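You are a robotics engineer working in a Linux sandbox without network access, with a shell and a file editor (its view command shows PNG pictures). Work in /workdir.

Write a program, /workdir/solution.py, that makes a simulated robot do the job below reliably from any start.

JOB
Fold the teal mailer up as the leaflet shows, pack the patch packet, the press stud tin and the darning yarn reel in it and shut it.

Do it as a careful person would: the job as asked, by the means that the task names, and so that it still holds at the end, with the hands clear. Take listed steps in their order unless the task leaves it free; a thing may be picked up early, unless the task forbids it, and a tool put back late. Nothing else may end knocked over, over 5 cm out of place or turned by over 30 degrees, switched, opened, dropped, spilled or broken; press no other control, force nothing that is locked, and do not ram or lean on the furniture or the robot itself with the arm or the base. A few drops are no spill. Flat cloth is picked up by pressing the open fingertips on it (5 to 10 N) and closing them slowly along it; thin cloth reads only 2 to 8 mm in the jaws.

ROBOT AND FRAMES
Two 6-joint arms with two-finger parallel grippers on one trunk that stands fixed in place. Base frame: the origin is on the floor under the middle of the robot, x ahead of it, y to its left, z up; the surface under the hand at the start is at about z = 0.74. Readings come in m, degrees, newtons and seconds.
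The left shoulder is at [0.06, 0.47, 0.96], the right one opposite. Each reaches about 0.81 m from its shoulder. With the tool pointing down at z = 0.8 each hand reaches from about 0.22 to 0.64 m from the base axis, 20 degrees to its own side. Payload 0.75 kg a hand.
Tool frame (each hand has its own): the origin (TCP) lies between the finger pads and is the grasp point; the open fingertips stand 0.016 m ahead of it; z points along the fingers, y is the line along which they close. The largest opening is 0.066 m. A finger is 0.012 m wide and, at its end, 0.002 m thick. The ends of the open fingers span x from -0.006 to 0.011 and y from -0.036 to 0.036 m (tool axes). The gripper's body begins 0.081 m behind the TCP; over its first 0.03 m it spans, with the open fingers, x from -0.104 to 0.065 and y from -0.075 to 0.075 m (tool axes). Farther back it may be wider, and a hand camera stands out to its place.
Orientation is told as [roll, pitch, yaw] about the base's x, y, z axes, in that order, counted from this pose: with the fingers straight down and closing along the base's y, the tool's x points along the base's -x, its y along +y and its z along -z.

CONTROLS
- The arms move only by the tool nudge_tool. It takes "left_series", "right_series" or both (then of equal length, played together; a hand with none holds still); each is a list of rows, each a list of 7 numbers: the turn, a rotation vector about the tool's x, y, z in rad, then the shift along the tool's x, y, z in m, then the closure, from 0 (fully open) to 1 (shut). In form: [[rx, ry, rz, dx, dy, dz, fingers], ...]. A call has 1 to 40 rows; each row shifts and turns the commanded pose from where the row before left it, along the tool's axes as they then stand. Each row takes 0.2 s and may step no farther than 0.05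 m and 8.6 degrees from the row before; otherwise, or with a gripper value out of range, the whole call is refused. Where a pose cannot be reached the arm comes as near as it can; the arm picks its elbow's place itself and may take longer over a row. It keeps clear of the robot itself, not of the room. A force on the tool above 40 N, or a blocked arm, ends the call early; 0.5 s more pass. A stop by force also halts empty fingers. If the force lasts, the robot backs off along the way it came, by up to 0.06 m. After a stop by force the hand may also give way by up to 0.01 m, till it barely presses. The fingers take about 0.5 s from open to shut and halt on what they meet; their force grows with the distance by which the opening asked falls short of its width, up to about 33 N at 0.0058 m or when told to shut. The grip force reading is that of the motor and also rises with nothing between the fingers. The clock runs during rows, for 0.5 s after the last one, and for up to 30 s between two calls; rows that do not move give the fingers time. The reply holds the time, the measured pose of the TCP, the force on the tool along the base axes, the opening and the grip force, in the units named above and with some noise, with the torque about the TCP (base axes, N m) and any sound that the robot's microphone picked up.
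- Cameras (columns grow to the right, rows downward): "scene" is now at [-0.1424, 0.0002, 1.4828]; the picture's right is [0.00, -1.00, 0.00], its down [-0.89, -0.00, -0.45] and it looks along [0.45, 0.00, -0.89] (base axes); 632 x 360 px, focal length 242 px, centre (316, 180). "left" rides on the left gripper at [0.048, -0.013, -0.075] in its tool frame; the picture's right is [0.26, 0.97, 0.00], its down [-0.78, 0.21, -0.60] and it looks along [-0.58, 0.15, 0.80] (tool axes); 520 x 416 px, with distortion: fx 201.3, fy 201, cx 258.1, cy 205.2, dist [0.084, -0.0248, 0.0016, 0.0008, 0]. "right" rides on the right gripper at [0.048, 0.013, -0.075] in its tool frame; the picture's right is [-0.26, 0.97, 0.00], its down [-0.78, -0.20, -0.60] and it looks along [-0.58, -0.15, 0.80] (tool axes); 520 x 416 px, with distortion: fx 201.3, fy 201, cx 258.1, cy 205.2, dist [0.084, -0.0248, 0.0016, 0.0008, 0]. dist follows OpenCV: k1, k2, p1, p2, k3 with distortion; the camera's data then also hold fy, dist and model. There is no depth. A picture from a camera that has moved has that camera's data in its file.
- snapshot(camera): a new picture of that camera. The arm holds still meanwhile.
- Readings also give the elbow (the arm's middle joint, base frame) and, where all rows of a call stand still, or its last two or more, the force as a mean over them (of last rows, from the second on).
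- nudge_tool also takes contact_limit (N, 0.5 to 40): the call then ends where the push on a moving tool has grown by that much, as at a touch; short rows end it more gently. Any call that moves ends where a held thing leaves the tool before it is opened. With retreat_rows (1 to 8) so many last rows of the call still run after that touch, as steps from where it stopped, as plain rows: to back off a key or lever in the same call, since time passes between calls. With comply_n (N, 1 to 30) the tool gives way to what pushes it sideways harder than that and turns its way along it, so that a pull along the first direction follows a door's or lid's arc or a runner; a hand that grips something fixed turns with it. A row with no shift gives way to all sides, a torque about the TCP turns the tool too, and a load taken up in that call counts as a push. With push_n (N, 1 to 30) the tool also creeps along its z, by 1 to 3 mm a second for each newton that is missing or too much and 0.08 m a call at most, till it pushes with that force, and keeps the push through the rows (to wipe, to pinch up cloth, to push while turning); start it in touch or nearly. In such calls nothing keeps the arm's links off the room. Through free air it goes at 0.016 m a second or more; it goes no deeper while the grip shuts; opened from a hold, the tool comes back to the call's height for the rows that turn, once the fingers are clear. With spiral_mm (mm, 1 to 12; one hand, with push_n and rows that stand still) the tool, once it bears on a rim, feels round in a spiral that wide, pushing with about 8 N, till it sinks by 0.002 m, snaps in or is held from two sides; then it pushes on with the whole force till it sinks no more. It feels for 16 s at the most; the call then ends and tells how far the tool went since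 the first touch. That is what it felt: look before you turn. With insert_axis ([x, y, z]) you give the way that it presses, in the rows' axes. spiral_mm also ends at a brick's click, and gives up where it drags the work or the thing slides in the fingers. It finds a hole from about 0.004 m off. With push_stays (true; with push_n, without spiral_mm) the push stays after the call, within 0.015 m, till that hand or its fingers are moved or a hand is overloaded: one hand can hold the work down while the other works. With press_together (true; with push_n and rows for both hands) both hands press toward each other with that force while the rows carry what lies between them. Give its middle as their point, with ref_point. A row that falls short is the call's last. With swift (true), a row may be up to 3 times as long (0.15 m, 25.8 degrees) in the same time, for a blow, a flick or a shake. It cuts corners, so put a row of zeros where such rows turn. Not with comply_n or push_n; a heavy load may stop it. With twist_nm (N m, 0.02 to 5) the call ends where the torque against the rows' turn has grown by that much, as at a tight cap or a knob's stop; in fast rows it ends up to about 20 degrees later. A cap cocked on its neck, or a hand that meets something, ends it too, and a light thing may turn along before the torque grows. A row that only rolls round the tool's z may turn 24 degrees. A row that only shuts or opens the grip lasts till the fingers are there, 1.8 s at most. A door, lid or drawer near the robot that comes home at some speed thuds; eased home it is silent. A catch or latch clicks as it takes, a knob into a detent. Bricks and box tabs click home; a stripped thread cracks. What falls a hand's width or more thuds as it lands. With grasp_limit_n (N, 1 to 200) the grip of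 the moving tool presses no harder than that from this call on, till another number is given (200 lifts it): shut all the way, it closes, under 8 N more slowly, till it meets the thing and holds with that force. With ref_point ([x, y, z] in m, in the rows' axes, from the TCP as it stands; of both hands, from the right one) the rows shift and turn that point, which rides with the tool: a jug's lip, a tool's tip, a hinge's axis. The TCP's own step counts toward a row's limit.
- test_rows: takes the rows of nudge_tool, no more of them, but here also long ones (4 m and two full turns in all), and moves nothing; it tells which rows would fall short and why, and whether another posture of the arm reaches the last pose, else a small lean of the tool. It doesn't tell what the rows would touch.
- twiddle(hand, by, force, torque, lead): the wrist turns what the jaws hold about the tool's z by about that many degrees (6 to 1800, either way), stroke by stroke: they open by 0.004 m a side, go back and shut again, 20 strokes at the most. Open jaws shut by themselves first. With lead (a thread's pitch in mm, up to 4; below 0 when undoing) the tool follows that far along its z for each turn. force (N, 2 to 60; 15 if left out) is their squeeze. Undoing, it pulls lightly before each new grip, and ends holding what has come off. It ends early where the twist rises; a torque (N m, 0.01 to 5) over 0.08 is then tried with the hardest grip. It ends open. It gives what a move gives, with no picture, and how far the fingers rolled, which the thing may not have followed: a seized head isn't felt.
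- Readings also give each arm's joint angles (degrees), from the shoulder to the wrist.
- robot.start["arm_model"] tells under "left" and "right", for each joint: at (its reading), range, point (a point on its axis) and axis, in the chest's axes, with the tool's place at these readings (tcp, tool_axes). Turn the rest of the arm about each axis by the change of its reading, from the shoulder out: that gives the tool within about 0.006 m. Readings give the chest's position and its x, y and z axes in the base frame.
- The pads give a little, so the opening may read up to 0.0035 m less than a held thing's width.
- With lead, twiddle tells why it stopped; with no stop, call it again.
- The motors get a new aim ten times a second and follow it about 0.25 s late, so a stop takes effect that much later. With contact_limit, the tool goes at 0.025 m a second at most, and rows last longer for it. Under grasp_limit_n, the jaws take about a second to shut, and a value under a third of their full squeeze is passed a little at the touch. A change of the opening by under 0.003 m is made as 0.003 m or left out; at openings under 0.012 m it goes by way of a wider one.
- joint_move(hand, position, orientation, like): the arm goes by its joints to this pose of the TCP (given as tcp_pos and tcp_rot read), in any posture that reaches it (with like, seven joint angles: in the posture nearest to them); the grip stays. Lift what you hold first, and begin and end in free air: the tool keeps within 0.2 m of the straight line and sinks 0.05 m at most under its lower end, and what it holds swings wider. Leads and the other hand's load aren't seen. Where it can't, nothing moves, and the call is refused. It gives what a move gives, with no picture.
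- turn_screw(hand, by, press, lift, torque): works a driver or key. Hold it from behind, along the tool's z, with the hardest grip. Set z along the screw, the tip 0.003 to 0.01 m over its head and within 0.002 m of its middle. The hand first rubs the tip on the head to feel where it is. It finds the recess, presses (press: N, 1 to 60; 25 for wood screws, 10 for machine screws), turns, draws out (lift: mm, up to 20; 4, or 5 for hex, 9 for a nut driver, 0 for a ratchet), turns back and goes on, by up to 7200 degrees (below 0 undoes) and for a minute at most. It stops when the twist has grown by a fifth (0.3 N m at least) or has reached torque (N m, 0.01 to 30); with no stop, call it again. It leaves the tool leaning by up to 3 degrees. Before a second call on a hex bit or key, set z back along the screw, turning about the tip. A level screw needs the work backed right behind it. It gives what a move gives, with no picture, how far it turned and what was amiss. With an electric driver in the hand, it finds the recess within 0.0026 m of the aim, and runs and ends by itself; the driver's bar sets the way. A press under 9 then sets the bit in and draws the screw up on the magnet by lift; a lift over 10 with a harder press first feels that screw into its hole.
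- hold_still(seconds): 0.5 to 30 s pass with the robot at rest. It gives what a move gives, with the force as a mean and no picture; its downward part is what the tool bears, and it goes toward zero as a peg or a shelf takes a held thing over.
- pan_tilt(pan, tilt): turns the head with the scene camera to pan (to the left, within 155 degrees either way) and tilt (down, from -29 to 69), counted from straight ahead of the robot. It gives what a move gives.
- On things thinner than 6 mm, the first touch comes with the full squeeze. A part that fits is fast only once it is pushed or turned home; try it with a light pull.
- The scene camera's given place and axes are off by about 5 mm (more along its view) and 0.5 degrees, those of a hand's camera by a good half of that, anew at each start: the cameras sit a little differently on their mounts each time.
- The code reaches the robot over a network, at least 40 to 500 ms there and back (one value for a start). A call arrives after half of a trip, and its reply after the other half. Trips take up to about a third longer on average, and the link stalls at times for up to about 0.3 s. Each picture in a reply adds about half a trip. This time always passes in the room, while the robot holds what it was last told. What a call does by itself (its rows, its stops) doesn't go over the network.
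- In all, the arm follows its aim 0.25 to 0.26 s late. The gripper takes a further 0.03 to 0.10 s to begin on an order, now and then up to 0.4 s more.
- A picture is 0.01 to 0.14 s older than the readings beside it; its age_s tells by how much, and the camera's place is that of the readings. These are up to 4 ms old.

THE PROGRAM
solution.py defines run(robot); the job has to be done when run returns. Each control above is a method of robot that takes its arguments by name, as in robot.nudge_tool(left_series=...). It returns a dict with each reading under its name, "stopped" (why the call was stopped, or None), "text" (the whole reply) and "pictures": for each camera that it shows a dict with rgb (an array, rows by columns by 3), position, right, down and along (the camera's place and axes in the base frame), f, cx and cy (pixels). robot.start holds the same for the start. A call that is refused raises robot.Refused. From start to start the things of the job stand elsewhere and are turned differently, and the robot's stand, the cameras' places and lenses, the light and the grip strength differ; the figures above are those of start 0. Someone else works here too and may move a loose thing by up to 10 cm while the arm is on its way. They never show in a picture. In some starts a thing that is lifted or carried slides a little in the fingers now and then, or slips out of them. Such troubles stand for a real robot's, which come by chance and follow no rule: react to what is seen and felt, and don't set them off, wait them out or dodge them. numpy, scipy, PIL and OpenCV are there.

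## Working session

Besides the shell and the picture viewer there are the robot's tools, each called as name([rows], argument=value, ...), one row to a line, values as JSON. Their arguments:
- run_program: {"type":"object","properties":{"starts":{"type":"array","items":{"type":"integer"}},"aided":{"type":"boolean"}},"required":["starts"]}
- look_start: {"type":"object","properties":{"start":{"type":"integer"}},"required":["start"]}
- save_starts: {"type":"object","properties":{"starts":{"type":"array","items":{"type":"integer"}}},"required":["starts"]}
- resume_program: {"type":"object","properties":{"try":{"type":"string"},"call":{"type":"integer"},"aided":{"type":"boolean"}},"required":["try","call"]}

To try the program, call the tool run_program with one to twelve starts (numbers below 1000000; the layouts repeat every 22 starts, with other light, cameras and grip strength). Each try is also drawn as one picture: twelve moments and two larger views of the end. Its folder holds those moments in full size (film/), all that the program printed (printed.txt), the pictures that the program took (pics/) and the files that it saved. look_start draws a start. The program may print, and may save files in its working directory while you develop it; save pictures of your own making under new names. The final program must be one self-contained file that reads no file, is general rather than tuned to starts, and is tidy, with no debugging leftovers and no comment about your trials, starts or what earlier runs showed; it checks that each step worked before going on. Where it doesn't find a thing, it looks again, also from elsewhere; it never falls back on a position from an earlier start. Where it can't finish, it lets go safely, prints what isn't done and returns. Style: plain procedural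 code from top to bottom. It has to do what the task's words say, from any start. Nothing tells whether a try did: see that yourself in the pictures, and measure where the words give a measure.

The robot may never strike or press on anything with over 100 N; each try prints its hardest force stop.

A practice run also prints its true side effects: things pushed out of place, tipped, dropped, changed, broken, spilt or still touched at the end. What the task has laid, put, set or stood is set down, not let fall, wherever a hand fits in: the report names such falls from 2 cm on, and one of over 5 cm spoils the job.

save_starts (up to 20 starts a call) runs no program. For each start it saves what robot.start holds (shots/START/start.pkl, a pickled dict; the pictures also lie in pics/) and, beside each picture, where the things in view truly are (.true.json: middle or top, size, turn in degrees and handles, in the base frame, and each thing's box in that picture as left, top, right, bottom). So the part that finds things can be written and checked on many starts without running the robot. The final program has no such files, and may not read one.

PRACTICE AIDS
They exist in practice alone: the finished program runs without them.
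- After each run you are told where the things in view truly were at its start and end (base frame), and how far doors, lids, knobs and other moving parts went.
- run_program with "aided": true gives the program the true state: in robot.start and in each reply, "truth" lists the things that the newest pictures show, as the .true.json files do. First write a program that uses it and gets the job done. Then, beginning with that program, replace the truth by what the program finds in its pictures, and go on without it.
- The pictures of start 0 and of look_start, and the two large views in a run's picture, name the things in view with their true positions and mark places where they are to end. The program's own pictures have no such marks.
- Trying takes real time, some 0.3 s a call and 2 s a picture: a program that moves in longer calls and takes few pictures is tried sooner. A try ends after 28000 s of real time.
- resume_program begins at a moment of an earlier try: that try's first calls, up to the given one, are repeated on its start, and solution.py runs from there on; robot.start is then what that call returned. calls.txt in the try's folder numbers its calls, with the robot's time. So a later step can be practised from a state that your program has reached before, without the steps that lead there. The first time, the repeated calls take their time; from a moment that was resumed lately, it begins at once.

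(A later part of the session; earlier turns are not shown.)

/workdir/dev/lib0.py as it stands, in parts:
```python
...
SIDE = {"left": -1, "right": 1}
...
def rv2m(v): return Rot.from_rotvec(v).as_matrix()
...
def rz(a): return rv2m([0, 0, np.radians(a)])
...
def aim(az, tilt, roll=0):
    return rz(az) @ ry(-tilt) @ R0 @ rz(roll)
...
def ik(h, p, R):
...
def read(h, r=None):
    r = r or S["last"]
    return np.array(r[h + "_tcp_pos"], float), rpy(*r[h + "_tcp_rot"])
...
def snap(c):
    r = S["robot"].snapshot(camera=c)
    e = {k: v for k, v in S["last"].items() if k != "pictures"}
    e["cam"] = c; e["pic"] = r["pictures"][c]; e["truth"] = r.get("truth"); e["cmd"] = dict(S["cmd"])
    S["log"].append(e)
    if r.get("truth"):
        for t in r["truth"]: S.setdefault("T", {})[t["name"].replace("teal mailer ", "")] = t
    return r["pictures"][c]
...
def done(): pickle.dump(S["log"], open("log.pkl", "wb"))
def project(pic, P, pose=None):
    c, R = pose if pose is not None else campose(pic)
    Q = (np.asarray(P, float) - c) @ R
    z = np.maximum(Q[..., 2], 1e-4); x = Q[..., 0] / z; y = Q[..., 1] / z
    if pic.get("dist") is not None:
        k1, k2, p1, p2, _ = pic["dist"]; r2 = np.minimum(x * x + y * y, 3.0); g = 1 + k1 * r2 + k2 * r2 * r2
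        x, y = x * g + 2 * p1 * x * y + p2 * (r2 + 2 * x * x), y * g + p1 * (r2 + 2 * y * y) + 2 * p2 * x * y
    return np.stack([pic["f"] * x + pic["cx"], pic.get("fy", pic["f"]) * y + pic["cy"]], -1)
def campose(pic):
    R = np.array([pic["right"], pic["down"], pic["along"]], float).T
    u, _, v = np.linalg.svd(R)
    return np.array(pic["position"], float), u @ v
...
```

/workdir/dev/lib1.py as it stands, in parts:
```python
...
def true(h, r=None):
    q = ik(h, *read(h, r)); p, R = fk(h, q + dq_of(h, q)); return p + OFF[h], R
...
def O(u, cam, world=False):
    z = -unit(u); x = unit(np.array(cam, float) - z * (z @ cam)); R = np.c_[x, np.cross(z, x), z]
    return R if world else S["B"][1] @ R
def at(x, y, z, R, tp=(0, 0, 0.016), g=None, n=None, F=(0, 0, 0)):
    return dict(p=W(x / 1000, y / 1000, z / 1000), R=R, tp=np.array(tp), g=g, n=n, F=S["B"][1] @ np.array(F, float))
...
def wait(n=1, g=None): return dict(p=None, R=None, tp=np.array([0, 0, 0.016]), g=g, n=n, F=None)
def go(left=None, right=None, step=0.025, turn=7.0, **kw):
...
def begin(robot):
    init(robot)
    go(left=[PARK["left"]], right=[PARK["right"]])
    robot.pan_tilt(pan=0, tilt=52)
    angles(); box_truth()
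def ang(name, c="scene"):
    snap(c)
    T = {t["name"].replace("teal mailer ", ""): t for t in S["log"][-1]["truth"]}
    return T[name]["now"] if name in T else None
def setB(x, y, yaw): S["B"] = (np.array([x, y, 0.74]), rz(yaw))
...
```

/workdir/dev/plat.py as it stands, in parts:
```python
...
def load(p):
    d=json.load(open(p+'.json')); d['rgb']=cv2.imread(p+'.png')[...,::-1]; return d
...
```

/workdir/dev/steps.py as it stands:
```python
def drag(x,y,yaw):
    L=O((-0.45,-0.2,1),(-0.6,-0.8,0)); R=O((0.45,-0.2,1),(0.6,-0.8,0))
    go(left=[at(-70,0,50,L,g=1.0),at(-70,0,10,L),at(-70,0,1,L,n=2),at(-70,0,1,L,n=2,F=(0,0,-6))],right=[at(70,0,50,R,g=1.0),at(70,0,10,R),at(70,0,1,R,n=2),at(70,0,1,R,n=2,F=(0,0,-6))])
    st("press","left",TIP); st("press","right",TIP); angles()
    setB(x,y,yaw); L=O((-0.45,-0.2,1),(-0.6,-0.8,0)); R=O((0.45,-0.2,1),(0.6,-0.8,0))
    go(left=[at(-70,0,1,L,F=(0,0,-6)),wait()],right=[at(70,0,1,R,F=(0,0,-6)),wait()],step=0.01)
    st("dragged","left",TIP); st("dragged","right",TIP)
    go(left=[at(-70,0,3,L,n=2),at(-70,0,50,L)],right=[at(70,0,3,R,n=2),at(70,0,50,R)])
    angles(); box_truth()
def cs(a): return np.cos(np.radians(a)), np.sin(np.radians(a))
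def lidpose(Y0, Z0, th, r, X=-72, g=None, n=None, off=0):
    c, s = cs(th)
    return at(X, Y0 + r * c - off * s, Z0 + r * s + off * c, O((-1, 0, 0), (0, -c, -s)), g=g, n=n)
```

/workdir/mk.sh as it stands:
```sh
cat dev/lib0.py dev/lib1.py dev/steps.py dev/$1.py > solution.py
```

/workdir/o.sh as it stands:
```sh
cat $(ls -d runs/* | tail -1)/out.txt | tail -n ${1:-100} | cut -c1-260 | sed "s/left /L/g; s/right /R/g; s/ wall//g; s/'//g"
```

```bash
cd /workdir && cat > dev/geo.py <<'EOF'
# offline geometry: articulated box (mm, box frame) and gripper hulls (mm, tool frame)
def mirror(P): return [(-x, y) for x, y in P][::-1]
PAN = {"base": (None, None, None, [(-93.3, -54), (93.3, -54), (93.3, 54), (-93.3, 54)]),
       "front": ("base", (0, -54), (-1, 0), [(-90, -111.5), (-10.5, -111.5), (-7, -104), (0, -101), (7, -104), (10.5, -111.5), (90, -111.5), (90, -54), (-90, -54)]),
       "back": ("base", (0, 54), (1, 0), [(-90, 54), (90, 54), (90, 111.8), (-90, 111.8)]),
       "lid": ("back", (0, 111.8), (1, 0), [(-82.5, 111.8), (82.5, 111.8), (82.5, 216.4), (-82.5, 216.4)]),
       "tuck": ("lid", (0, 216.4), (1, 0), [(-76.5, 216.4), (76.5, 216.4), (76.5, 250), (72.5, 260), (66, 265.5), (57, 268), (-57, 268), (-66, 265.5), (-72.5, 260), (-76.5, 250)])}
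for nm, par, hx, P in [("fe", "front", 90, [(90, -109.7), (113, -108.7), (137.3, -95), (137.3, -57.3), (90, -57.3)]), ("be", "back", 90, [(90, 57.3), (137.3, 57.3), (137.3, 95), (113, 108.7), (90, 109.7)]),
                       ("wing", "lid", 82.5, [(82.5, 116), (99, 124), (107, 131), (116, 142), (128.5, 161), (128.5, 193), (82.5, 208)]),
                       ("outer", "base", 93.3, [(93.3, -55.5), (151.4, -55.5), (151.4, 55.5), (93.3, 55.5)]), ("top", "outer", 151.4, [(151.4, -52), (158.1, -52), (158.1, 52), (151.4, 52)]),
                       ("inner", "top", 158.1, [(158.1, -51.5), (213.5, -48.3), (213.5, 48.3), (158.1, 51.5)])]:
    for s, k in ((1, "R"), (-1, "L")):
        PAN[k + nm] = (k + par if par in ("outer", "top") else par, (s * hx, 0), (0, -s), P if s > 0 else mirror(P))
def frames(ang, root=None):
    T = {"base": root or (np.eye(3), np.zeros(3))}
    for k, (par, p, ax, _) in PAN.items():
        if par is None: continue
        R = rv2m(np.radians(ang.get(k, 0)) * np.array([*ax, 0.0])); p = np.array([*p, 1.4]); Rp, tp = T[par]
        T[k] = (Rp @ R, tp + Rp @ (p - R @ p))
    return T
def polys(ang, root=None):
    T = frames(ang, root)
    return {k: np.c_[v[3], np.full(len(v[3]), 1.4)] @ T[k][0].T + T[k][1] for k, v in PAN.items()}
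def boxpts(x, y, z): return [(a, b, c) for a in x for b in y for c in z]
def hulls(h, gap):
    g = gap / 2; H = {}
    for s, k in ((1, "f+"), (-1, "f-")):
        H[k] = boxpts((-6, 6), (s * g, s * (g + 2)), (16,)) + boxpts((-15, 24), (s * g,), (-47,)) + boxpts((-5, 14), (s * (g + 19),), (-47,)) + boxpts((-17, 30), (s * g, s * (g + 23)), (-60, -81))
    H["rail"] = boxpts((-30, 30), (-75, 75), (-81, -111))
    H["motor"] = boxpts((-32, 32), (-35, 35), (-111, -225))
    H["cam"] = boxpts((30, 65), (-25, 25), (-75, -111))
    H["bump"] = [(x, y, z) for y in (-21, 21) for x, z in ((-63, -114), (-102, -96), (-111, -117), (-73, -135), (-30, -114), (-30, -135))]
    return {k: np.array(v, float) for k, v in H.items()}
EOF
cat > dev/e11.py <<'EOF'
def run(robot):
    begin(robot)
    setB(0.40,0,-90)
    L=O((-1,0,0.7),(-1,0,-1))
    for R in (O((0,0,1),(0,-1,0)),O((0,0,1),(1,0,0)),O((0,0,1),(-1,0,0))):
        go(right=[at(70,-50,100,R,g=0)],left=[at(-70,-50,190,O((-1,0,0.8),(-1,0,-1)),g=0),wait()]); snap("left")
    go(right=[at(70,-50,170,O((1,0,0.3),(0,0,-1)),g=0)],left=[at(-40,-50,160,O((-1,0,0.8),(-1,0,-1)),g=0),wait()]); snap("left")
    done()
EOF
sh mk.sh e11
```

```text
(no output)
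```

run_program(starts=[6], aided=true)

```text
start 6: the program ran to its end; ended at 21 s after 11 calls; force stops 0; side effects: none; picture: runs/015_start6/film.png
truly, at the start (base frame, m): teal mailer middle [0.371, -0.022, 0.741], turned -92.0 degrees; patch packet middle [0.523, 0.274, 0.749], turned 18.0 degrees; teal mailer inside top [0.375, -0.022, 0.743], turned -92.0 degrees; press stud tin middle [0.378, -0.311, 0.75], turned -125.0 degrees; darning yarn reel middle [0.505, -0.221, 0.755], turned -123.0 degrees; teal mailer right front ear middle [0.286, -0.133, 0.741], turned to -0.0 degrees (shut 90.0, open 0.0); teal mailer right outer wall middle [0.367, -0.144, 0.741], turned to -0.0 degrees (shut 90.0, open 0.0); teal mailer right wall top middle [0.367, -0.176, 0.741], turned to 0.0 degrees (shut 90.0, open 0.0); teal mailer right inner wall middle [0.366, -0.208, 0.741], turned to 0.0 degrees (shut 90.0, open 0.0); teal mailer left outer wall middle [0.375, 0.101, 0.741], turned to -0.0 degrees (shut 90.0, open 0.0); teal mailer left front ear middle [0.293, 0.094, 0.741], turned to -0.0 degrees (shut 90.0, open 0.0); teal mailer left wall top middle [0.376, 0.133, 0.741], turned to 0.0 degrees (shut 90.0, open 0.0); teal mailer right back ear middle [0.449, -0.138, 0.741], turned to 0.0 degrees (shut 90.0, open 0.0); teal mailer front wall middle [0.288, -0.019, 0.741], turned to 0.0 degrees (shut 90.0, open 0.0); teal mailer left inner wall middle [0.377, 0.165, 0.741], turned to 0.0 degrees (shut 90.0, open 0.0); teal mailer left back ear middle [0.456, 0.09, 0.741], turned to 0.0 degrees (shut 90.0, open 0.0)
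truly, at the end (base frame, m): teal mailer middle [0.371, -0.022, 0.741], turned -92.0 degrees; patch packet middle [0.523, 0.274, 0.749], turned 18.0 degrees; teal mailer inside top [0.375, -0.022, 0.743], turned -92.0 degrees; press stud tin middle [0.378, -0.311, 0.75], turned -125.0 degrees; darning yarn reel middle [0.505, -0.221, 0.755], turned -123.0 degrees; teal mailer right outer wall middle [0.367, -0.144, 0.741], turned to -0.0 degrees (shut 90.0, open 0.0); teal mailer right front ear middle [0.286, -0.133, 0.741], turned to -0.0 degrees (shut 90.0, open 0.0); teal mailer front wall middle [0.288, -0.019, 0.741], turned to 0.0 degrees (shut 90.0, open 0.0); teal mailer right wall top middle [0.367, -0.176, 0.741], turned to 0.0 degrees (shut 90.0, open 0.0); teal mailer left outer wall middle [0.375, 0.101, 0.741], turned to -0.0 degrees (shut 90.0, open 0.0); teal mailer right back ear middle [0.449, -0.138, 0.741], turned to 0.0 degrees (shut 90.0, open 0.0); teal mailer left front ear middle [0.293, 0.094, 0.741], turned to -0.0 degrees (shut 90.0, open 0.0); teal mailer back wall middle [0.454, -0.024, 0.741], turned to -0.0 degrees (shut 90.0, open 0.0); teal mailer left wall top middle [0.376, 0.133, 0.741], turned to 0.0 degrees (shut 90.0, open 0.0); teal mailer right inner wall middle [0.366, -0.208, 0.741], turned to 0.0 degrees (shut 90.0, open 0.0); teal mailer left inner wall middle [0.377, 0.165, 0.741], turned to 0.0 degrees (shut 90.0, open 0.0)
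truly, parts that move: teal mailer right front ear turns from 90 (shut) to 0 (open) degrees: -0 at the start, -0 to -0 on the way, -0 at the end; teal mailer right outer wall turns from 90 (shut) to 0 (open) degrees: -0 at the start, -0 to -0 on the way, -0 at the end; teal mailer right wall top turns from 90 (shut) to 0 (open) degrees: 0 at the start, 0 to 0 on the way, 0 at the end; teal mailer right inner wall turns from 90 (shut) to 0 (open) degrees: 0 at the start, 0 to 0 on the way, 0 at the end; teal mailer left outer wall turns from 90 (shut) to 0 (open) degrees: -0 at the start, -0 to -0 on the way, -0 at the end; teal mailer left front ear turns from 90 (shut) to 0 (open) degrees: -0 at the start, -0 to -0 on the way, -0 at the end; teal mailer left wall top turns from 90 (shut) to 0 (open) degrees: 0 at the start, 0 to 0 on the way, 0 at the end; teal mailer right back ear turns from 90 (shut) to 0 (open) degrees: 0 at the start, 0 to 0 on the way, 0 at the end
```

```bash
cd /workdir && sh o.sh 5; cat > dev/ovg.py <<'EOF'
for f in ('lib0','lib1','geo'): exec(open(f'/workdir/dev/{f}.py').read())
print=_print
L=pickle.load(open('runs/015_start6/log.pkl','rb'))[1:]
ims=[]
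for e in L:
    p,R=read('left',e); c,Rc=campose(e['pic']); pt,Rt=true('left',e); pose=(pt+Rt@R.T@(c-p),Rt@R.T@Rc)
    pr,Rr=true('right',e)
    im=cv2.resize((255*(e['pic']['rgb'][...,::-1]/255.)**0.55).astype(np.uint8),None,fx=2,fy=2,interpolation=cv2.INTER_CUBIC)
    for k,P in hulls('right',66).items():
        uv=(project(e['pic'],P/1000@Rr.T+pr,pose)+0.5)*2-0.5
        cv2.polylines(im,[cv2.convexHull(uv.astype(np.int32))],True,(0,0,255),1)
    ims.append(im[::-1,::-1][100:700,200:850])
cv2.imwrite('v/a.png',np.vstack([np.hstack(ims[:2]),np.hstack(ims[2:])]))
EOF
python3 dev/ovg.py
```

```text
   ANG 0 [0.371, -0.022, 0.741] -92.0 0 {}
   >> Rhand out of reach, approached as far as the arm can: row 14 (row 14: joint 6 at its end (1 is at the shoulder); short by 0.003 m and 4.0 degrees)
```

View /workdir/v/a.png

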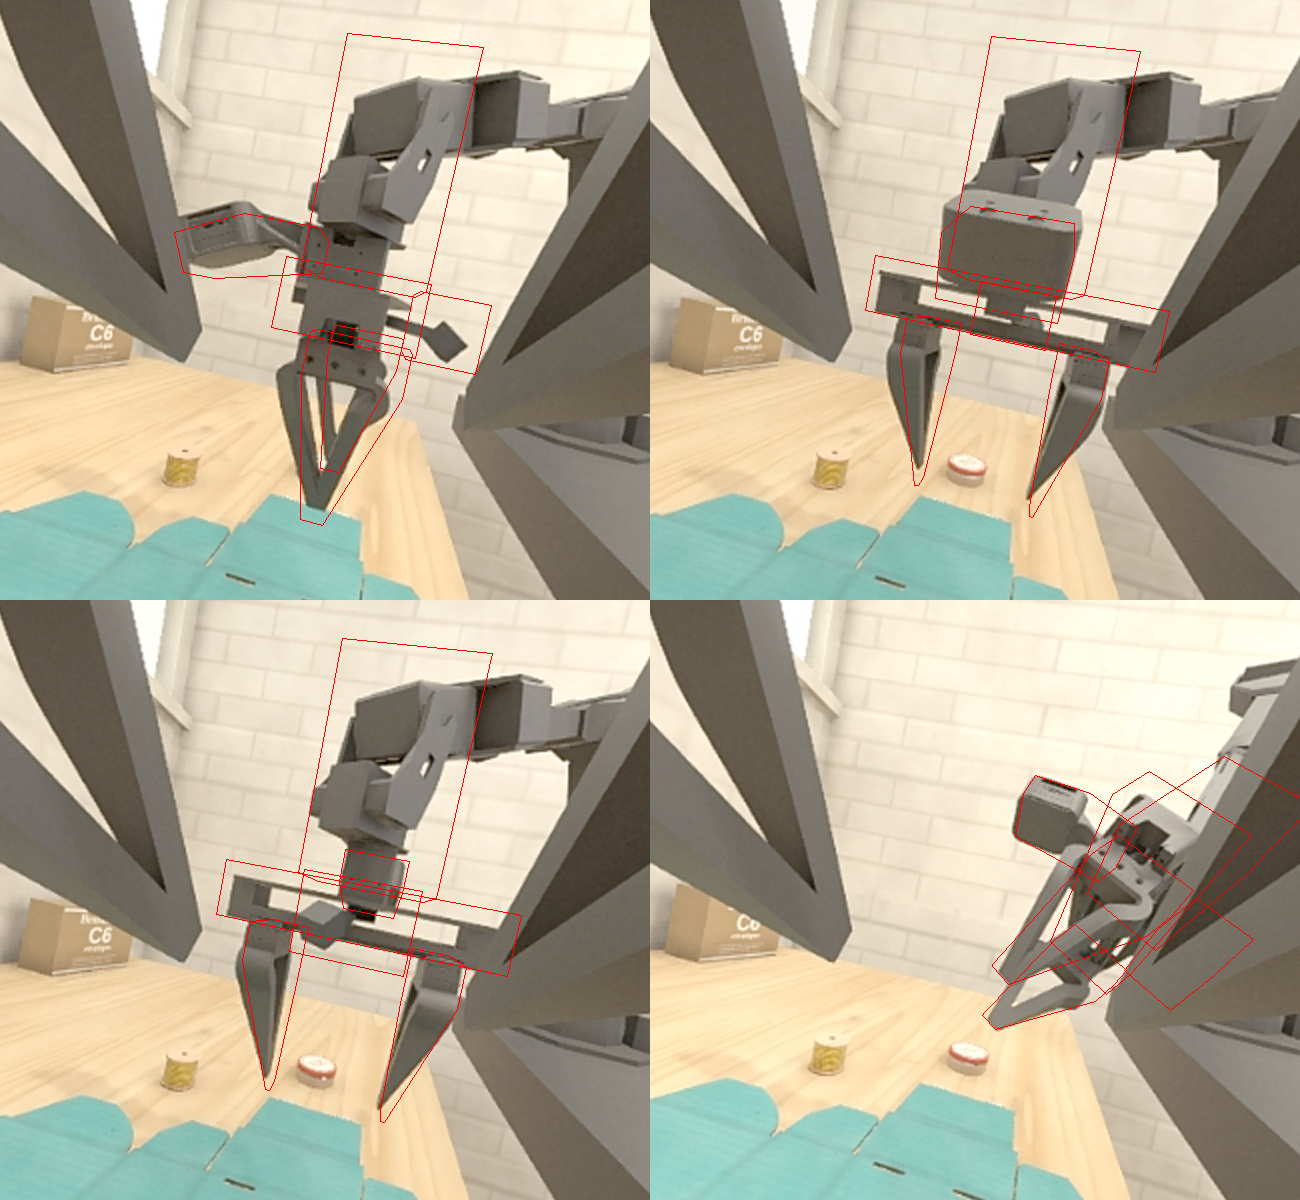

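```bash
cd /workdir && python3 - <<'EOF'
s=open('dev/geo.py').read()
s=s.split('def hulls')[0]+'''def hulls(h, gap):
    g = gap / 2; H = {}
    for s, k in ((1, "f+"), (-1, "f-")):
        H[k] = boxpts((-6, 6), (s * g, s * (g + 2)), (16,)) + boxpts((-22, 24), (s * g, s * (g + 19)), (-47,)) + boxpts((-22, 28), (s * g, s * (g + 23)), (-58,)) + boxpts((-22, 20), (s * g, s * (g + 23)), (-81,))
    H["rail"] = boxpts((-24, 20), (-75, 75), (-81, -111))
    H["motor"] = boxpts((-28, 28), (-32, 32), (-111, -222))
    y = 15 * SIDE[h]
    H["cam"] = boxpts((42, 65), (y - 12, y + 12), (-73, -97)) + boxpts((20,), (y - 5, y + 5), (-90, -98))
    H["bump"] = [(x, y, z) for y in (-21, 21) for x, z in ((-63, -114), (-102, -96), (-111, -117), (-73, -140), (-30, -114), (-30, -135))]
    return {k: np.array(v, float) for k, v in H.items()}
'''
open('dev/geo.py','w').write(s)
EOF
cat > dev/chk.py <<'EOF'
for f in ('lib0','lib1','geo'): exec(open(f'/workdir/dev/{f}.py').read())
print=_print
from scipy.spatial import ConvexHull
from scipy.optimize import differential_evolution
import functools
def _samp(P,d=7):
    P=np.array(P,float); out=[]
    for a,b in zip(P,np.roll(P,-1,0)):
        k=max(1,int(np.linalg.norm(b-a)/4)); out+=[a+(b-a)*i/k for i in range(k)]
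    for x in np.arange(P[:,0].min()+2,P[:,0].max(),d):
        for y in np.arange(P[:,1].min()+2,P[:,1].max(),d):
            if cv2.pointPolygonTest(P.astype(np.float32),(x,y),False)>0: out.append((x,y))
    return np.c_[np.array(out),np.full(len(out),1.4)]
SAMP={k:_samp(v[3]) for k,v in PAN.items()}
@functools.lru_cache(None)
def planes(h,gap): return {k:np.unique(ConvexHull(v).equations.round(4),axis=0) for k,v in hulls(h,gap).items()}
@functools.lru_cache(None)
def hpts(h,gap):
    o=[]
    for v in hulls(h,gap).values():
        for t in ConvexHull(v).simplices:
            a,b,c=v[t]; o+=[a,b,c]+[a*u+b*(1-u) for u in (.25,.5,.75)]+[a*u+c*(1-u) for u in (.25,.5,.75)]+[b*u+c*(1-u) for u in (.25,.5,.75)]
    return np.unique(np.array(o).round(1),axis=0)
def cloud(ang,root=None,skip=()):
    T=frames(ang,root); ks=[k for k in PAN if k not in skip]
    return np.vstack([SAMP[k]@T[k][0].T+T[k][1] for k in ks]),np.concatenate([[k]*len(SAMP[k]) for k in ks])
def Ob(u,cam): return O(u,cam,True)
def dist(h,tip,R,gap,P,tp=(0,0,16),parts=None):
    Q=(P-tip)@R+tp; best=(99,'',0)
    for k,E in planes(h,gap).items():
        if parts and k not in parts: continue
        d=(Q@E[:,:3].T+E[:,3]).max(1); i=d.argmin()
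        if d[i]<best[0]: best=(d[i],k,i)
    return best
def world(tip,R,xc,tp=(0,0,16)):
    B=rz(-90); return np.array([xc,0,0.74])+B@(np.array(tip)-R@np.array(tp))/1000,B@R
def report(h,tip,R,gap,C,xc=0.37,tp=(0,0,16)):
    tip=np.array(tip,float); d,k,i=dist(h,tip,R,gap,C[0],tp); P=(hpts(h,gap)-tp)@R.T+tip; body=hpts(h,gap)[:,2]<-30
    plat=np.maximum(P[:,1]+xc*1000-179,P[:,2]-95).min(); p,Rw=world(tip,R,xc,tp); q=ik(h,p,Rw)
    reach=np.linalg.norm(p-0.2*Rw[:,2]-[0.06,-0.47*SIDE[h],0.96])*1000
    return dict(d=round(d-1.4,1),what=k+'/'+C[1][i],table=round(P[body,2].min()),plat=round(plat),reach=round(reach),q=None if q is None else q.round())
def handdist(a,b):
    (h,tip,R,gap),(h2,tip2,R2,gap2)=a,b
    return min(dist(h,np.array(tip),R,gap,(hpts(h2,gap2)-[0,0,16])@R2.T+tip2)[0],dist(h2,np.array(tip2),R2,gap2,(hpts(h,gap)-[0,0,16])@R.T+tip)[0])
def draw(items,name='v/a.png'):
    rows=[]
    for ang,root,hands in items:
        row=[]
        for V in (np.array([[1,0,0],[0,-1,0]]),np.array([[1,0,0],[0,0,-1]]),np.array([[0,1,0],[0,0,-1]])):
            im=np.full((330,480,3),255,np.uint8); f=lambda P:((P@V.T)*0.85+[240,200 if V[1,1] else 300]).astype(np.int32)
            for P in polys(ang,root).values(): cv2.polylines(im,[f(P)],True,(120,120,0))
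            for h,tip,R,gap in hands:
                for P in hulls(h,gap).values(): cv2.polylines(im,[cv2.convexHull(f((P-[0,0,16])@R.T+tip))],True,(0,0,200) if h=='right' else (200,0,0))
            row.append(im)
        rows.append(np.hstack(row))
    cv2.imwrite(name,np.vstack(rows))
def sph(az,tilt): return np.array([np.sin(np.radians(tilt))*np.cos(np.radians(az)),np.sin(np.radians(tilt))*np.sin(np.radians(az)),np.cos(np.radians(tilt))])
def Oa(az,tilt,roll): return aim(az+180,tilt,roll)
EOF
cat > dev/p1.py <<'EOF'
exec(open('/workdir/dev/chk.py').read())
skip=('base','Router','Rtop','Rinner','Louter','Ltop','Linner','Lfe','Lbe','Lwing')
Cs=[cloud(a,skip=skip) for a in (dict(front=45,back=113,lid=5),dict(front=45,back=100,lid=5),dict(front=113,back=90,lid=5))]
for name,idx in (('back',(0,1)),('front',(2,)),('both',(0,1,2))):
  C=(np.vstack([Cs[i][0] for i in idx]),np.concatenate([Cs[i][1] for i in idx])); m=C[0][:,0]>-20; C=(C[0][m],C[1][m])
  for X,Y in ((40,10),(70,10),(70,-10)):
    def f(v):
        r=report('right',(X,Y,3),Oa(*v),0,C,0.375)
        return -min(r['d'],r['table']-5,r['plat']-5,25)+0.03*v[1]+(100 if r['q'] is None or abs(r['q'][5])>168 else 0)
    s=differential_evolution(f,[(-70,40),(0,65),(-180,180)],maxiter=18,popsize=10,seed=1,polish=False)
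    print(name,X,Y,s.x.round(),report('right',(X,Y,3),Oa(*s.x),0,C,0.375))
EOF
time python3 dev/p1.py
```

```text
back 40 10 [-70.  46. 166.] {'d': np.float64(1.1), 'what': 'cam/lid', 'table': 7, 'plat': 34, 'reach': 422, 'q': array([ 64.,  43., 103., -93.,  30., -66.])}
back 70 10 [-26.  48.  58.] {'d': np.float64(6.4), 'what': 'cam/Rfe', 'table': 13, 'plat': 95, 'reach': 368, 'q': array([  45.,   38.,  116.,  146.,   25., -103.])}
back 70 -10 [ -35.   43. -116.] {'d': np.float64(14.3), 'what': 'cam/Rwing', 'table': 20, 'plat': 31, 'reach': 360, 'q': array([ 52.,  36., 118., 172.,  17.,  69.])}
front 40 10 [-10.  34. -79.] {'d': np.float64(2.9), 'what': 'rail/lid', 'table': 36, 'plat': 82, 'reach': 435, 'q': array([  46.,   40.,   99.,   61.,   21., -168.])}
front 70 10 [-4. 45. 89.] {'d': np.float64(12.0), 'what': 'f+/Rfe', 'table': 18, 'plat': 136, 'reach': 406, 'q': array([ 38.,  41., 107.,  93.,  32., -43.])}
front 70 -10 [ 12.  38. -82.] {'d': np.float64(7.6), 'what': 'f-/front', 'table': 32, 'plat': 93, 'reach': 432, 'q': array([ 39.,  41., 100.,  63.,  38., 163.])}
both 40 10 [ -62.   25. -156.] {'d': np.float64(-6.6), 'what': 'cam/lid', 'table': 36, 'plat': 52, 'reach': 458, 'q': array([  58.,   41.,   93.,  -28.,   27., -102.])}
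both 70 10 [ -12.   50. -122.] {'d': np.float64(2.2), 'what': 'f-/Rfe', 'table': 8, 'plat': 76, 'reach': 384, 'q': array([ 40.,  40., 113., 117.,  32.,  91.])}
both 70 -10 [-0. 53.  1.] {'d': np.float64(-0.8), 'what': 'bump/Rwing', 'table': 5, 'plat': 110, 'reach': 389, 'q': array([  37.,   42.,  111.,  104.,   41., -146.])}
real	0m4.297s
user	0m4.355s
sys	0m0.052s
```

```bash
cd /workdir && sed -i 's/d=round(d-1.4,1)/d=round(float(d)-1.4,1)/; s/q=None if q is None else q.round()/q=None if q is None else [round(v) for v in q]/' dev/chk.py && cat > dev/p2.py <<'EOF'
exec(open('/workdir/dev/chk.py').read())
flat=('base','Router','Rtop','Rinner','Louter','Ltop','Linner')
C=cloud(dict(back=114,lid=8),skip=flat+('front','Rfe','Lfe'))
for X,Y in ((0,10),(0,0),(0,-10),(-20,0)):
    def f(v):
        r=report('right',(X,Y,3),Oa(*v),0,C,0.375)
        return -min(r['d'],r['table']-5,r['plat']-5,25)+0.03*v[1]+(100 if r['q'] is None or abs(r['q'][5])>160 or abs(r['q'][3])>160 or r['q'][4]<15 else 0)
    s=differential_evolution(f,[(-110,0),(0,65),(-180,180)],maxiter=25,popsize=10,seed=1,polish=False)
    print(X,Y,s.x.round(),report('right',(X,Y,3),Oa(*s.x),0,C,0.375))
C=cloud(dict(back=90,lid=8),skip=('front','Rfe','Lfe'))
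for X,gam,r0 in ((65,50,18),(65,40,18),(75,45,25),(50,55,22),(30,60,25),(30,0,18)):
  for sg in (1,-1):
    for th in (55,90,113):
        c,s=np.cos(np.radians(th)),np.sin(np.radians(th)); up=np.array([0,-c,s]); u=up*np.cos(np.radians(gam))+np.array([np.sin(np.radians(gam)),0,0])
        print(X,gam,sg,th,report('right',np.array([X,-54,1.4])+r0*up,Ob(u,(sg,0,0)),3,C,0.375))
EOF
python3 dev/p2.py
```

```text
0 10 [ -71.   48. -132.] {'d': 9.2, 'what': 'cam/lid', 'table': 15, 'plat': 32, 'reach': 458, 'q': [67, 47, 93, -86, 34, -11]}
0 0 [ -74.   46. -136.] {'d': 13.0, 'what': 'cam/lid', 'table': 18, 'plat': 24, 'reach': 463, 'q': [69, 47, 92, -77, 36, -19]}
0 -10 [ -88.   43. -142.] {'d': 15.1, 'what': 'rail/lid', 'table': 20, 'plat': 20, 'reach': 494, 'q': [71, 51, 82, -60, 48, -30]}
-20 0 [ -84.   44. -144.] {'d': 12.6, 'what': 'rail/lid', 'table': 18, 'plat': 26, 'reach': 507, 'q': [71, 53, 78, -60, 47, -36]}
65 50 1 55 {'d': 10.2, 'what': 'f+/base', 'table': 7, 'plat': 13, 'reach': 308, 'q': [54, 37, 130, 168, 46, 141]}
65 50 1 90 {'d': 10.2, 'what': 'f+/base', 'table': 27, 'plat': 67, 'reach': 360, 'q': [43, 36, 118, 108, 36, -147]}
65 50 1 113 {'d': 5.2, 'what': 'rail/Rbe', 'table': 26, 'plat': 98, 'reach': 408, 'q': [37, 42, 106, 83, 50, -111]}
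65 50 -1 55 {'d': 10.2, 'what': 'f+/base', 'table': -1, 'plat': 15, 'reach': 308, 'q': [54, 37, 130, 168, 46, -39]}
65 50 -1 90 {'d': 9.1, 'what': 'bump/Rinner', 'table': 13, 'plat': 67, 'reach': 360, 'q': [43, 36, 118, 108, 36, 33]}
65 50 -1 113 {'d': 2.0, 'what': 'bump/Rinner', 'table': 4, 'plat': 97, 'reach': 408, 'q': [37, 42, 106, 83, 50, 69]}
65 40 1 55 {'d': 10.1, 'what': 'f+/base', 'table': 22, 'plat': 6, 'reach': 316, 'q': [60, 34, 128, -174, 33, 130]}
65 40 1 90 {'d': 10.1, 'what': 'f+/base', 'table': 46, 'plat': 67, 'reach': 374, 'q': [46, 33, 115, 88, 27, -124]}
65 40 1 113 {'d': -1.6, 'what': 'bump/tuck', 'table': 36, 'plat': 104, 'reach': 429, 'q': [39, 41, 101, 66, 49, -94]}
65 40 -1 55 {'d': 9.8, 'what': 'f+/base', 'table': 21, 'plat': 7, 'reach': 316, 'q': [60, 34, 128, -174, 33, -50]}
65 40 -1 90 {'d': 9.8, 'what': 'f+/base', 'table': 40, 'plat': 67, 'reach': 374, 'q': [46, 33, 115, 88, 27, 56]}
65 40 -1 113 {'d': 4.7, 'what': 'rail/Rbe', 'table': 28, 'plat': 103, 'reach': 429, 'q': [39, 41, 101, 66, 49, 86]}
75 45 1 55 {'d': 15.8, 'what': 'f+/base', 'table': 20, 'plat': 5, 'reach': 299, 'q': [57, 33, 132, 176, 40, 137]}
75 45 1 90 {'d': 15.6, 'what': 'f+/base', 'table': 43, 'plat': 67, 'reach': 358, 'q': [43, 32, 119, 99, 32, -137]}
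75 45 1 113 {'d': 1.4, 'what': 'bump/lid', 'table': 38, 'plat': 104, 'reach': 413, 'q': [36, 40, 105, 74, 50, -103]}
75 45 -1 55 {'d': 15.3, 'what': 'f+/base', 'table': 16, 'plat': 7, 'reach': 299, 'q': [57, 33, 132, 176, 40, -43]}
75 45 -1 90 {'d': 15.1, 'what': 'f+/base', 'table': 33, 'plat': 67, 'reach': 358, 'q': [43, 32, 119, 99, 32, 43]}
75 45 -1 113 {'d': 9.2, 'what': 'cam/Rwing', 'table': 23, 'plat': 103, 'reach': 413, 'q': [36, 40, 105, 74, 50, 77]}
50 55 1 55 {'d': 13.3, 'what': 'f+/base', 'table': 2, 'plat': 15, 'reach': 317, 'q': [54, 39, 128, 164, 50, 143]}
50 55 1 90 {'d': 13.3, 'what': 'f+/base', 'table': 21, 'plat': 67, 'reach': 364, 'q': [43, 38, 117, 114, 41, -152]}
50 55 1 113 {'d': 2.5, 'what': 'rail/Rbe', 'table': 21, 'plat': 97, 'reach': 409, 'q': [37, 44, 106, 91, 52, -117]}
50 55 -1 55 {'d': 4.1, 'what': 'bump/Rinner', 'table': -8, 'plat': 17, 'reach': 317, 'q': [54, 39, 128, 164, 50, -37]}
50 55 -1 90 {'d': 1.3, 'what': 'bump/Rinner', 'table': 4, 'plat': 67, 'reach': 364, 'q': [43, 38, 117, 114, 41, 28]}
50 55 -1 113 {'d': -4.7, 'what': 'bump/Rinner', 'table': -4, 'plat': 96, 'reach': 409, 'q': [37, 44, 106, 91, 52, 63]}
30 60 1 55 {'d': 8.9, 'what': 'cam/Router', 'table': -3, 'plat': 18, 'reach': 332, 'q': [54, 42, 125, 160, 53, 146]}
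30 60 1 90 {'d': 8.9, 'what': 'cam/Router', 'table': 15, 'plat': 67, 'reach': 373, 'q': [44, 41, 115, 119, 45, -156]}
30 60 1 113 {'d': 1.5, 'what': 'rail/Rbe', 'table': 15, 'plat': 95, 'reach': 414, 'q': [39, 46, 105, 99, 54, -121]}
30 60 -1 55 {'d': -5.7, 'what': 'bump/Rinner', 'table': -17, 'plat': 20, 'reach': 332, 'q': [54, 42, 125, 160, 53, -34]}
30 60 -1 90 {'d': -8.0, 'what': 'bump/Rinner', 'table': -6, 'plat': 67, 'reach': 373, 'q': [44, 41, 115, 119, 45, 24]}
30 60 -1 113 {'d': -11.8, 'what': 'bump/Rinner', 'table': -14, 'plat': 94, 'reach': 414, 'q': [39, 46, 105, 99, 54, 59]}
30 0 1 55 {'d': 16.6, 'what': 'f+/base', 'table': 46, 'plat': -3, 'reach': 459, 'q': [74, 42, 93, -49, 46, 19]}
30 0 1 90 {'d': 16.6, 'what': 'f+/base', 'table': 67, 'plat': 67, 'reach': 512, 'q': [59, 45, 76, 0, 59, -31]}
30 0 1 113 {'d': -28.9, 'what': 'motor/tuck', 'table': 55, 'plat': 118, 'reach': 564, 'q': [51, 58, 54, 18, 83, -43]}
30 0 -1 55 {'d': 16.6, 'what': 'f+/base', 'table': 46, 'plat': -3, 'reach': 459, 'q': [74, 42, 93, -49, 46, -161]}
30 0 -1 90 {'d': 16.6, 'what': 'f+/base', 'table': 67, 'plat': 67, 'reach': 512, 'q': [59, 45, 76, 0, 59, 149]}
30 0 -1 113 {'d': -28.9, 'what': 'motor/tuck', 'table': 55, 'plat': 118, 'reach': 564, 'q': [51, 58, 54, 18, 83, 137]}
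```

```bash
cd /workdir && cat > dev/p3.py <<'EOF'
exec(open('/workdir/dev/chk.py').read())
flat=('base','Router','Rtop','Rinner','Louter','Ltop','Linner','Lfe','Lbe','Lwing')
def opt(C,X,Y,h='right'):
    def f(v):
        r=report(h,(X,Y,3),Oa(*v),0,C,0.375)
        return -min(r['d'],r['table']-5,r['plat']-5,25)+0.03*v[1]+(100 if r['q'] is None or abs(r['q'][5])>160 or abs(r['q'][3])>150 or r['q'][4]<12 else 0)
    s=differential_evolution(f,[(-110,30),(0,65),(-180,180)],maxiter=40,popsize=12,seed=1,polish=False)
    print(X,Y,s.x.round(),report(h,(X,Y,3),Oa(*s.x),0,C,0.375))
for fr in (42,90):
  C=cloud(dict(front=fr,back=114,lid=6),skip=flat); print('front',fr)
  for X,Y in ((0,-10),(0,-30),(40,-25),(70,-25),(110,-10)): opt(C,X,Y)
C=cloud(dict(front=114,back=55,lid=3),skip=flat); print('front overfold, back 55')
for X,Y in ((0,10),(40,10)): opt(C,X,Y)
C=cloud(dict(front=114,back=90,lid=5),skip=flat); print('front overfold, back 90')
for X,Y in ((0,0),(40,0),(70,0)): opt(C,X,Y)
for fr in (90,78):
  C=cloud(dict(front=fr,back=114,lid=6),skip=('front','Rfe','Lfe'))
  for X,gam,r0 in ((30,30,25),(30,50,25),(65,50,25),(30,0,25)):
    for sg in (1,-1):
        c,s=np.cos(np.radians(fr)),np.sin(np.radians(fr)); up=np.array([0,-c,s]); u=up*np.cos(np.radians(gam))+np.array([np.sin(np.radians(gam)),0,0])
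        print(fr,X,gam,sg,report('right',np.array([X,-54,1.4])+r0*up,Ob(u,(sg,0,0)),3,C,0.375))
EOF
python3 dev/p3.py
```

```text
front 42
0 -10 [-108.   42.  180.] {'d': 11.5, 'what': 'cam/lid', 'table': 19, 'plat': 17, 'reach': 544, 'q': [72, 59, 63, -46, 66, -67]}
0 -30 [-90.  35. -90.] {'d': 9.9, 'what': 'f+/front', 'table': 33, 'plat': 31, 'reach': 499, 'q': [71, 49, 80, -47, 48, 13]}
40 -25 [-103.   29. -162.] {'d': 11.0, 'what': 'rail/lid', 'table': 33, 'plat': 16, 'reach': 492, 'q': [68, 47, 83, -38, 52, -57]}
70 -25 [-91.  38.  89.] {'d': 9.7, 'what': 'rail/lid', 'table': 31, 'plat': 34, 'reach': 436, 'q': [69, 41, 99, -59, 42, -154]}
110 -10 [-29.  40.  50.] {'d': 22.0, 'what': 'motor/Rwing', 'table': 28, 'plat': 84, 'reach': 341, 'q': [45, 32, 123, 145, 17, -108]}
front 90
0 -10 [-17.  41.  62.] {'d': -4.8, 'what': 'bump/Rwing', 'table': 27, 'plat': 96, 'reach': 430, 'q': [52, 42, 101, 96, 14, -51]}
0 -30 [-91.  48.   0.] {'d': -4.9, 'what': 'f+/front', 'table': 13, 'plat': 10, 'reach': 494, 'q': [75, 52, 82, -64, 54, 121]}
40 -25 [ 3. 52. 64.] {'d': -2.0, 'what': 'motor/Rwing', 'table': 3, 'plat': 105, 'reach': 406, 'q': [41, 43, 107, 100, 39, -78]}
70 -25 [16. 51. 41.] {'d': 8.2, 'what': 'f-/Rbe', 'table': 14, 'plat': 119, 'reach': 419, 'q': [35, 44, 104, 81, 48, -97]}
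110 -10 [ 0. 42. 33.] {'d': 19.0, 'what': 'bump/Rwing', 'table': 25, 'plat': 113, 'reach': 378, 'q': [35, 37, 114, 87, 34, -101]}
front overfold, back 55
0 10 [ 22.   3. -69.] {'d': 20.9, 'what': 'f-/front', 'table': 50, 'plat': 98, 'reach': 564, 'q': [54, 58, 54, 3, 67, -128]}
40 10 [-38.   1. 142.] {'d': 21.0, 'what': 'rail/Rwing', 'table': 50, 'plat': 129, 'reach': 535, 'q': [53, 51, 67, 0, 61, 143]}
front overfold, back 90
0 0 [-110.    7. -171.] {'d': 4.1, 'what': 'cam/lid', 'table': 47, 'plat': 74, 'reach': 560, 'q': [59, 57, 56, -8, 66, -89]}
40 0 [ -77.    4. -137.] {'d': 1.4, 'what': 'f+/front', 'table': 49, 'plat': 81, 'reach': 522, 'q': [55, 49, 72, -3, 56, -94]}
70 0 [  5.  37. -90.] {'d': 11.7, 'what': 'f-/front', 'table': 32, 'plat': 91, 'reach': 427, 'q': [40, 40, 102, 65, 33, 160]}
90 30 30 1 {'d': -15.1, 'what': 'rail/lid', 'table': 62, 'plat': 67, 'reach': 422, 'q': [52, 34, 103, 46, 25, -77]}
90 30 30 -1 {'d': -16.4, 'what': 'rail/Rwing', 'table': 58, 'plat': 67, 'reach': 422, 'q': [52, 34, 103, 46, 25, 103]}
90 30 50 1 {'d': -16.2, 'what': 'rail/Rwing', 'table': 34, 'plat': 67, 'reach': 383, 'q': [46, 37, 113, 106, 33, -141]}
90 30 50 -1 {'d': -16.2, 'what': 'rail/Rwing', 'table': 20, 'plat': 67, 'reach': 383, 'q': [46, 37, 113, 106, 33, 39]}
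90 65 50 1 {'d': -4.3, 'what': 'rail/Rwing', 'table': 34, 'plat': 67, 'reach': 358, 'q': [43, 35, 119, 107, 36, -146]}
90 65 50 -1 {'d': -2.8, 'what': 'rail/Rwing', 'table': 20, 'plat': 67, 'reach': 358, 'q': [43, 35, 119, 107, 36, 34]}
90 30 0 1 {'d': -27.0, 'what': 'motor/tuck', 'table': 74, 'plat': 67, 'reach': 512, 'q': [59, 44, 76, 0, 60, -31]}
90 30 0 -1 {'d': -27.0, 'what': 'motor/tuck', 'table': 74, 'plat': 67, 'reach': 512, 'q': [59, 44, 76, 0, 60, 149]}
78 30 30 1 {'d': -12.9, 'what': 'rail/lid', 'table': 58, 'plat': 38, 'reach': 397, 'q': [57, 32, 109, 44, 10, -78]}
78 30 30 -1 {'d': -12.9, 'what': 'rail/lid', 'table': 54, 'plat': 38, 'reach': 397, 'q': [57, 32, 109, 44, 10, 102]}
78 30 50 1 {'d': -8.5, 'what': 'rail/Rwing', 'table': 27, 'plat': 43, 'reach': 361, 'q': [50, 35, 118, 130, 30, -169]}
78 30 50 -1 {'d': -6.9, 'what': 'rail/Rwing', 'table': 15, 'plat': 43, 'reach': 361, 'q': [50, 35, 118, 130, 30, 11]}
78 65 50 1 {'d': -3.6, 'what': 'rail/Rwing', 'table': 27, 'plat': 43, 'reach': 335, 'q': [47, 33, 124, 130, 34, -173]}
78 65 50 -1 {'d': -1.9, 'what': 'rail/Rwing', 'table': 15, 'plat': 43, 'reach': 335, 'q': [47, 33, 124, 130, 34, 7]}
78 30 0 1 {'d': -14.9, 'what': 'rail/tuck', 'table': 69, 'plat': 39, 'reach': 488, 'q': [64, 41, 84, -14, 51, -17]}
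78 30 0 -1 {'d': -14.9, 'what': 'rail/tuck', 'table': 69, 'plat': 39, 'reach': 488, 'q': [64, 41, 84, -14, 51, 163]}
```

```bash
cd /workdir && cat > dev/p4.py <<'EOF'
exec(open('/workdir/dev/chk.py').read())
def cs(a): return np.cos(np.radians(a)), np.sin(np.radians(a))
def Lpose(hy,hz,th,be,X=-62,r=28):
    c,s=cs(th); up=np.array([0,c,s]); cb,sb=cs(be)
    return np.array([X,hy,hz])+r*up, Ob(up*sb+np.array([-cb,0,0]),-up)
C=cloud(dict(),skip=('back','lid','tuck','Lbe','Rbe','Lwing','Rwing'))
for be in (25,35,45):
    c,s=cs(29); print('be',be,'seesaw',report('left',*Lpose(-72+126*c,1.4+126*s,29,be),66,(C[0]+[0,0,-500],C[1]),0.294))
    for th in (52,60,90,114): print(th,report('left',*Lpose(54,1.4,th,be),3,C,0.39))
for gam in (0,10,20):
  for back,th in ((72,113),(80,113),(90,90),(72,55)):
    C=cloud(dict(back=back,lid=2),skip=('front','Rfe','Lfe'))
    c,s=cs(th); up=np.array([0,-c,s]); u=up*cs(gam)[0]+np.array([cs(gam)[1],0,0]); Rp=('right',np.array([35,-54,1.4])+18*up,Ob(u,(1,0,0)),3)
    print(gam,back,th,report(*Rp,C,0.39),round(handdist(Rp,('left',*Lpose(54,1.4,back,35),3))))
c,s=cs(113); up=np.array([0,-c,s])
draw([(dict(back=72,front=113),None,[('right',np.array([35,-54,1.4])+18*up,Ob(up,(1,0,0)),3),('left',*Lpose(54,1.4,72,35),3)]),(dict(back=90,front=0),None,[('left',*Lpose(54,1.4,90,35),3)])])
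EOF
python3 dev/p4.py
```

```text
be 25 seesaw {'d': 97.6, 'what': '/base', 'table': 22, 'plat': 146, 'reach': 444, 'q': [29, 49, 97, 89, 76, -82]}
52 {'d': 5.4, 'what': 'cam/Linner', 'table': -5, 'plat': 237, 'reach': 519, 'q': [25, 62, 73, 82, 70, -91]}
60 {'d': 5.2, 'what': 'cam/Linner', 'table': 8, 'plat': 225, 'reach': 505, 'q': [26, 59, 78, 84, 66, -101]}
90 {'d': 4.4, 'what': 'cam/Linner', 'table': 8, 'plat': 190, 'reach': 450, 'q': [29, 50, 95, 99, 53, -142]}
114 {'d': -2.5, 'what': 'cam/Linner', 'table': -3, 'plat': 154, 'reach': 412, 'q': [32, 48, 106, 120, 51, 179]}
be 35 seesaw {'d': 97.6, 'what': '/base', 'table': 29, 'plat': 156, 'reach': 474, 'q': [30, 51, 88, 78, 79, -73]}
52 {'d': 18.9, 'what': 'f+/base', 'table': 8, 'plat': 247, 'reach': 540, 'q': [26, 63, 65, 70, 72, -80]}
60 {'d': 18.8, 'what': 'cam/Linner', 'table': 22, 'plat': 234, 'reach': 522, 'q': [27, 58, 72, 70, 66, -89]}
90 {'d': 18.0, 'what': 'cam/Linner', 'table': 27, 'plat': 190, 'reach': 453, 'q': [31, 46, 94, 87, 45, -129]}
114 {'d': 7.8, 'what': 'cam/Linner', 'table': 14, 'plat': 147, 'reach': 404, 'q': [36, 43, 107, 121, 38, -178]}
be 45 seesaw {'d': 97.6, 'what': '/base', 'table': 37, 'plat': 157, 'reach': 505, 'q': [31, 54, 78, 68, 84, -64]}
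52 {'d': 18.6, 'what': 'f+/base', 'table': 20, 'plat': 257, 'reach': 562, 'q': [27, 65, 55, 58, 77, -70]}
60 {'d': 18.5, 'what': 'f+/base', 'table': 35, 'plat': 241, 'reach': 542, 'q': [28, 59, 64, 58, 69, -77]}
90 {'d': 18.1, 'what': 'f+/base', 'table': 46, 'plat': 190, 'reach': 463, 'q': [34, 44, 92, 70, 39, -111]}
114 {'d': 13.2, 'what': 'f-/base', 'table': 32, 'plat': 142, 'reach': 405, 'q': [39, 39, 107, 119, 24, -172]}
0 72 113 {'d': 10.9, 'what': 'rail/lid', 'table': 55, 'plat': 133, 'reach': 569, 'q': [50, 59, 51, 17, 85, -44]} 39
0 80 113 {'d': -1.4, 'what': 'rail/lid', 'table': 55, 'plat': 133, 'reach': 569, 'q': [50, 59, 51, 17, 85, -44]} 39
0 90 90 {'d': 16.6, 'what': 'f+/base', 'table': 67, 'plat': 82, 'reach': 515, 'q': [58, 46, 75, 0, 60, -32]} 57
0 72 55 {'d': 16.6, 'what': 'f+/base', 'table': 46, 'plat': 12, 'reach': 458, 'q': [72, 42, 93, -50, 45, 18]} 98
10 72 113 {'d': 10.9, 'what': 'rail/lid', 'table': 57, 'plat': 131, 'reach': 540, 'q': [47, 53, 65, 25, 72, -50]} 54
10 80 113 {'d': -1.4, 'what': 'rail/lid', 'table': 57, 'plat': 131, 'reach': 540, 'q': [47, 53, 65, 25, 72, -50]} 50
10 90 90 {'d': 13.9, 'what': 'f+/base', 'table': 65, 'plat': 82, 'reach': 484, 'q': [55, 41, 85, 8, 46, -40]} 66
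10 72 55 {'d': 14.0, 'what': 'f+/base', 'table': 47, 'plat': 11, 'reach': 424, 'q': [70, 38, 102, -63, 32, 30]} 99
20 72 113 {'d': 9.9, 'what': 'f+/base', 'table': 51, 'plat': 128, 'reach': 512, 'q': [45, 48, 76, 35, 62, -59]} 65
20 80 113 {'d': -1.4, 'what': 'rail/lid', 'table': 51, 'plat': 128, 'reach': 512, 'q': [45, 48, 76, 35, 62, -59]} 59
20 90 90 {'d': 12.2, 'what': 'f+/base', 'table': 61, 'plat': 82, 'reach': 455, 'q': [53, 38, 94, 22, 34, -54]} 66
20 72 55 {'d': 12.2, 'what': 'f+/base', 'table': 42, 'plat': 12, 'reach': 393, 'q': [68, 35, 110, -90, 22, 54]} 99
```

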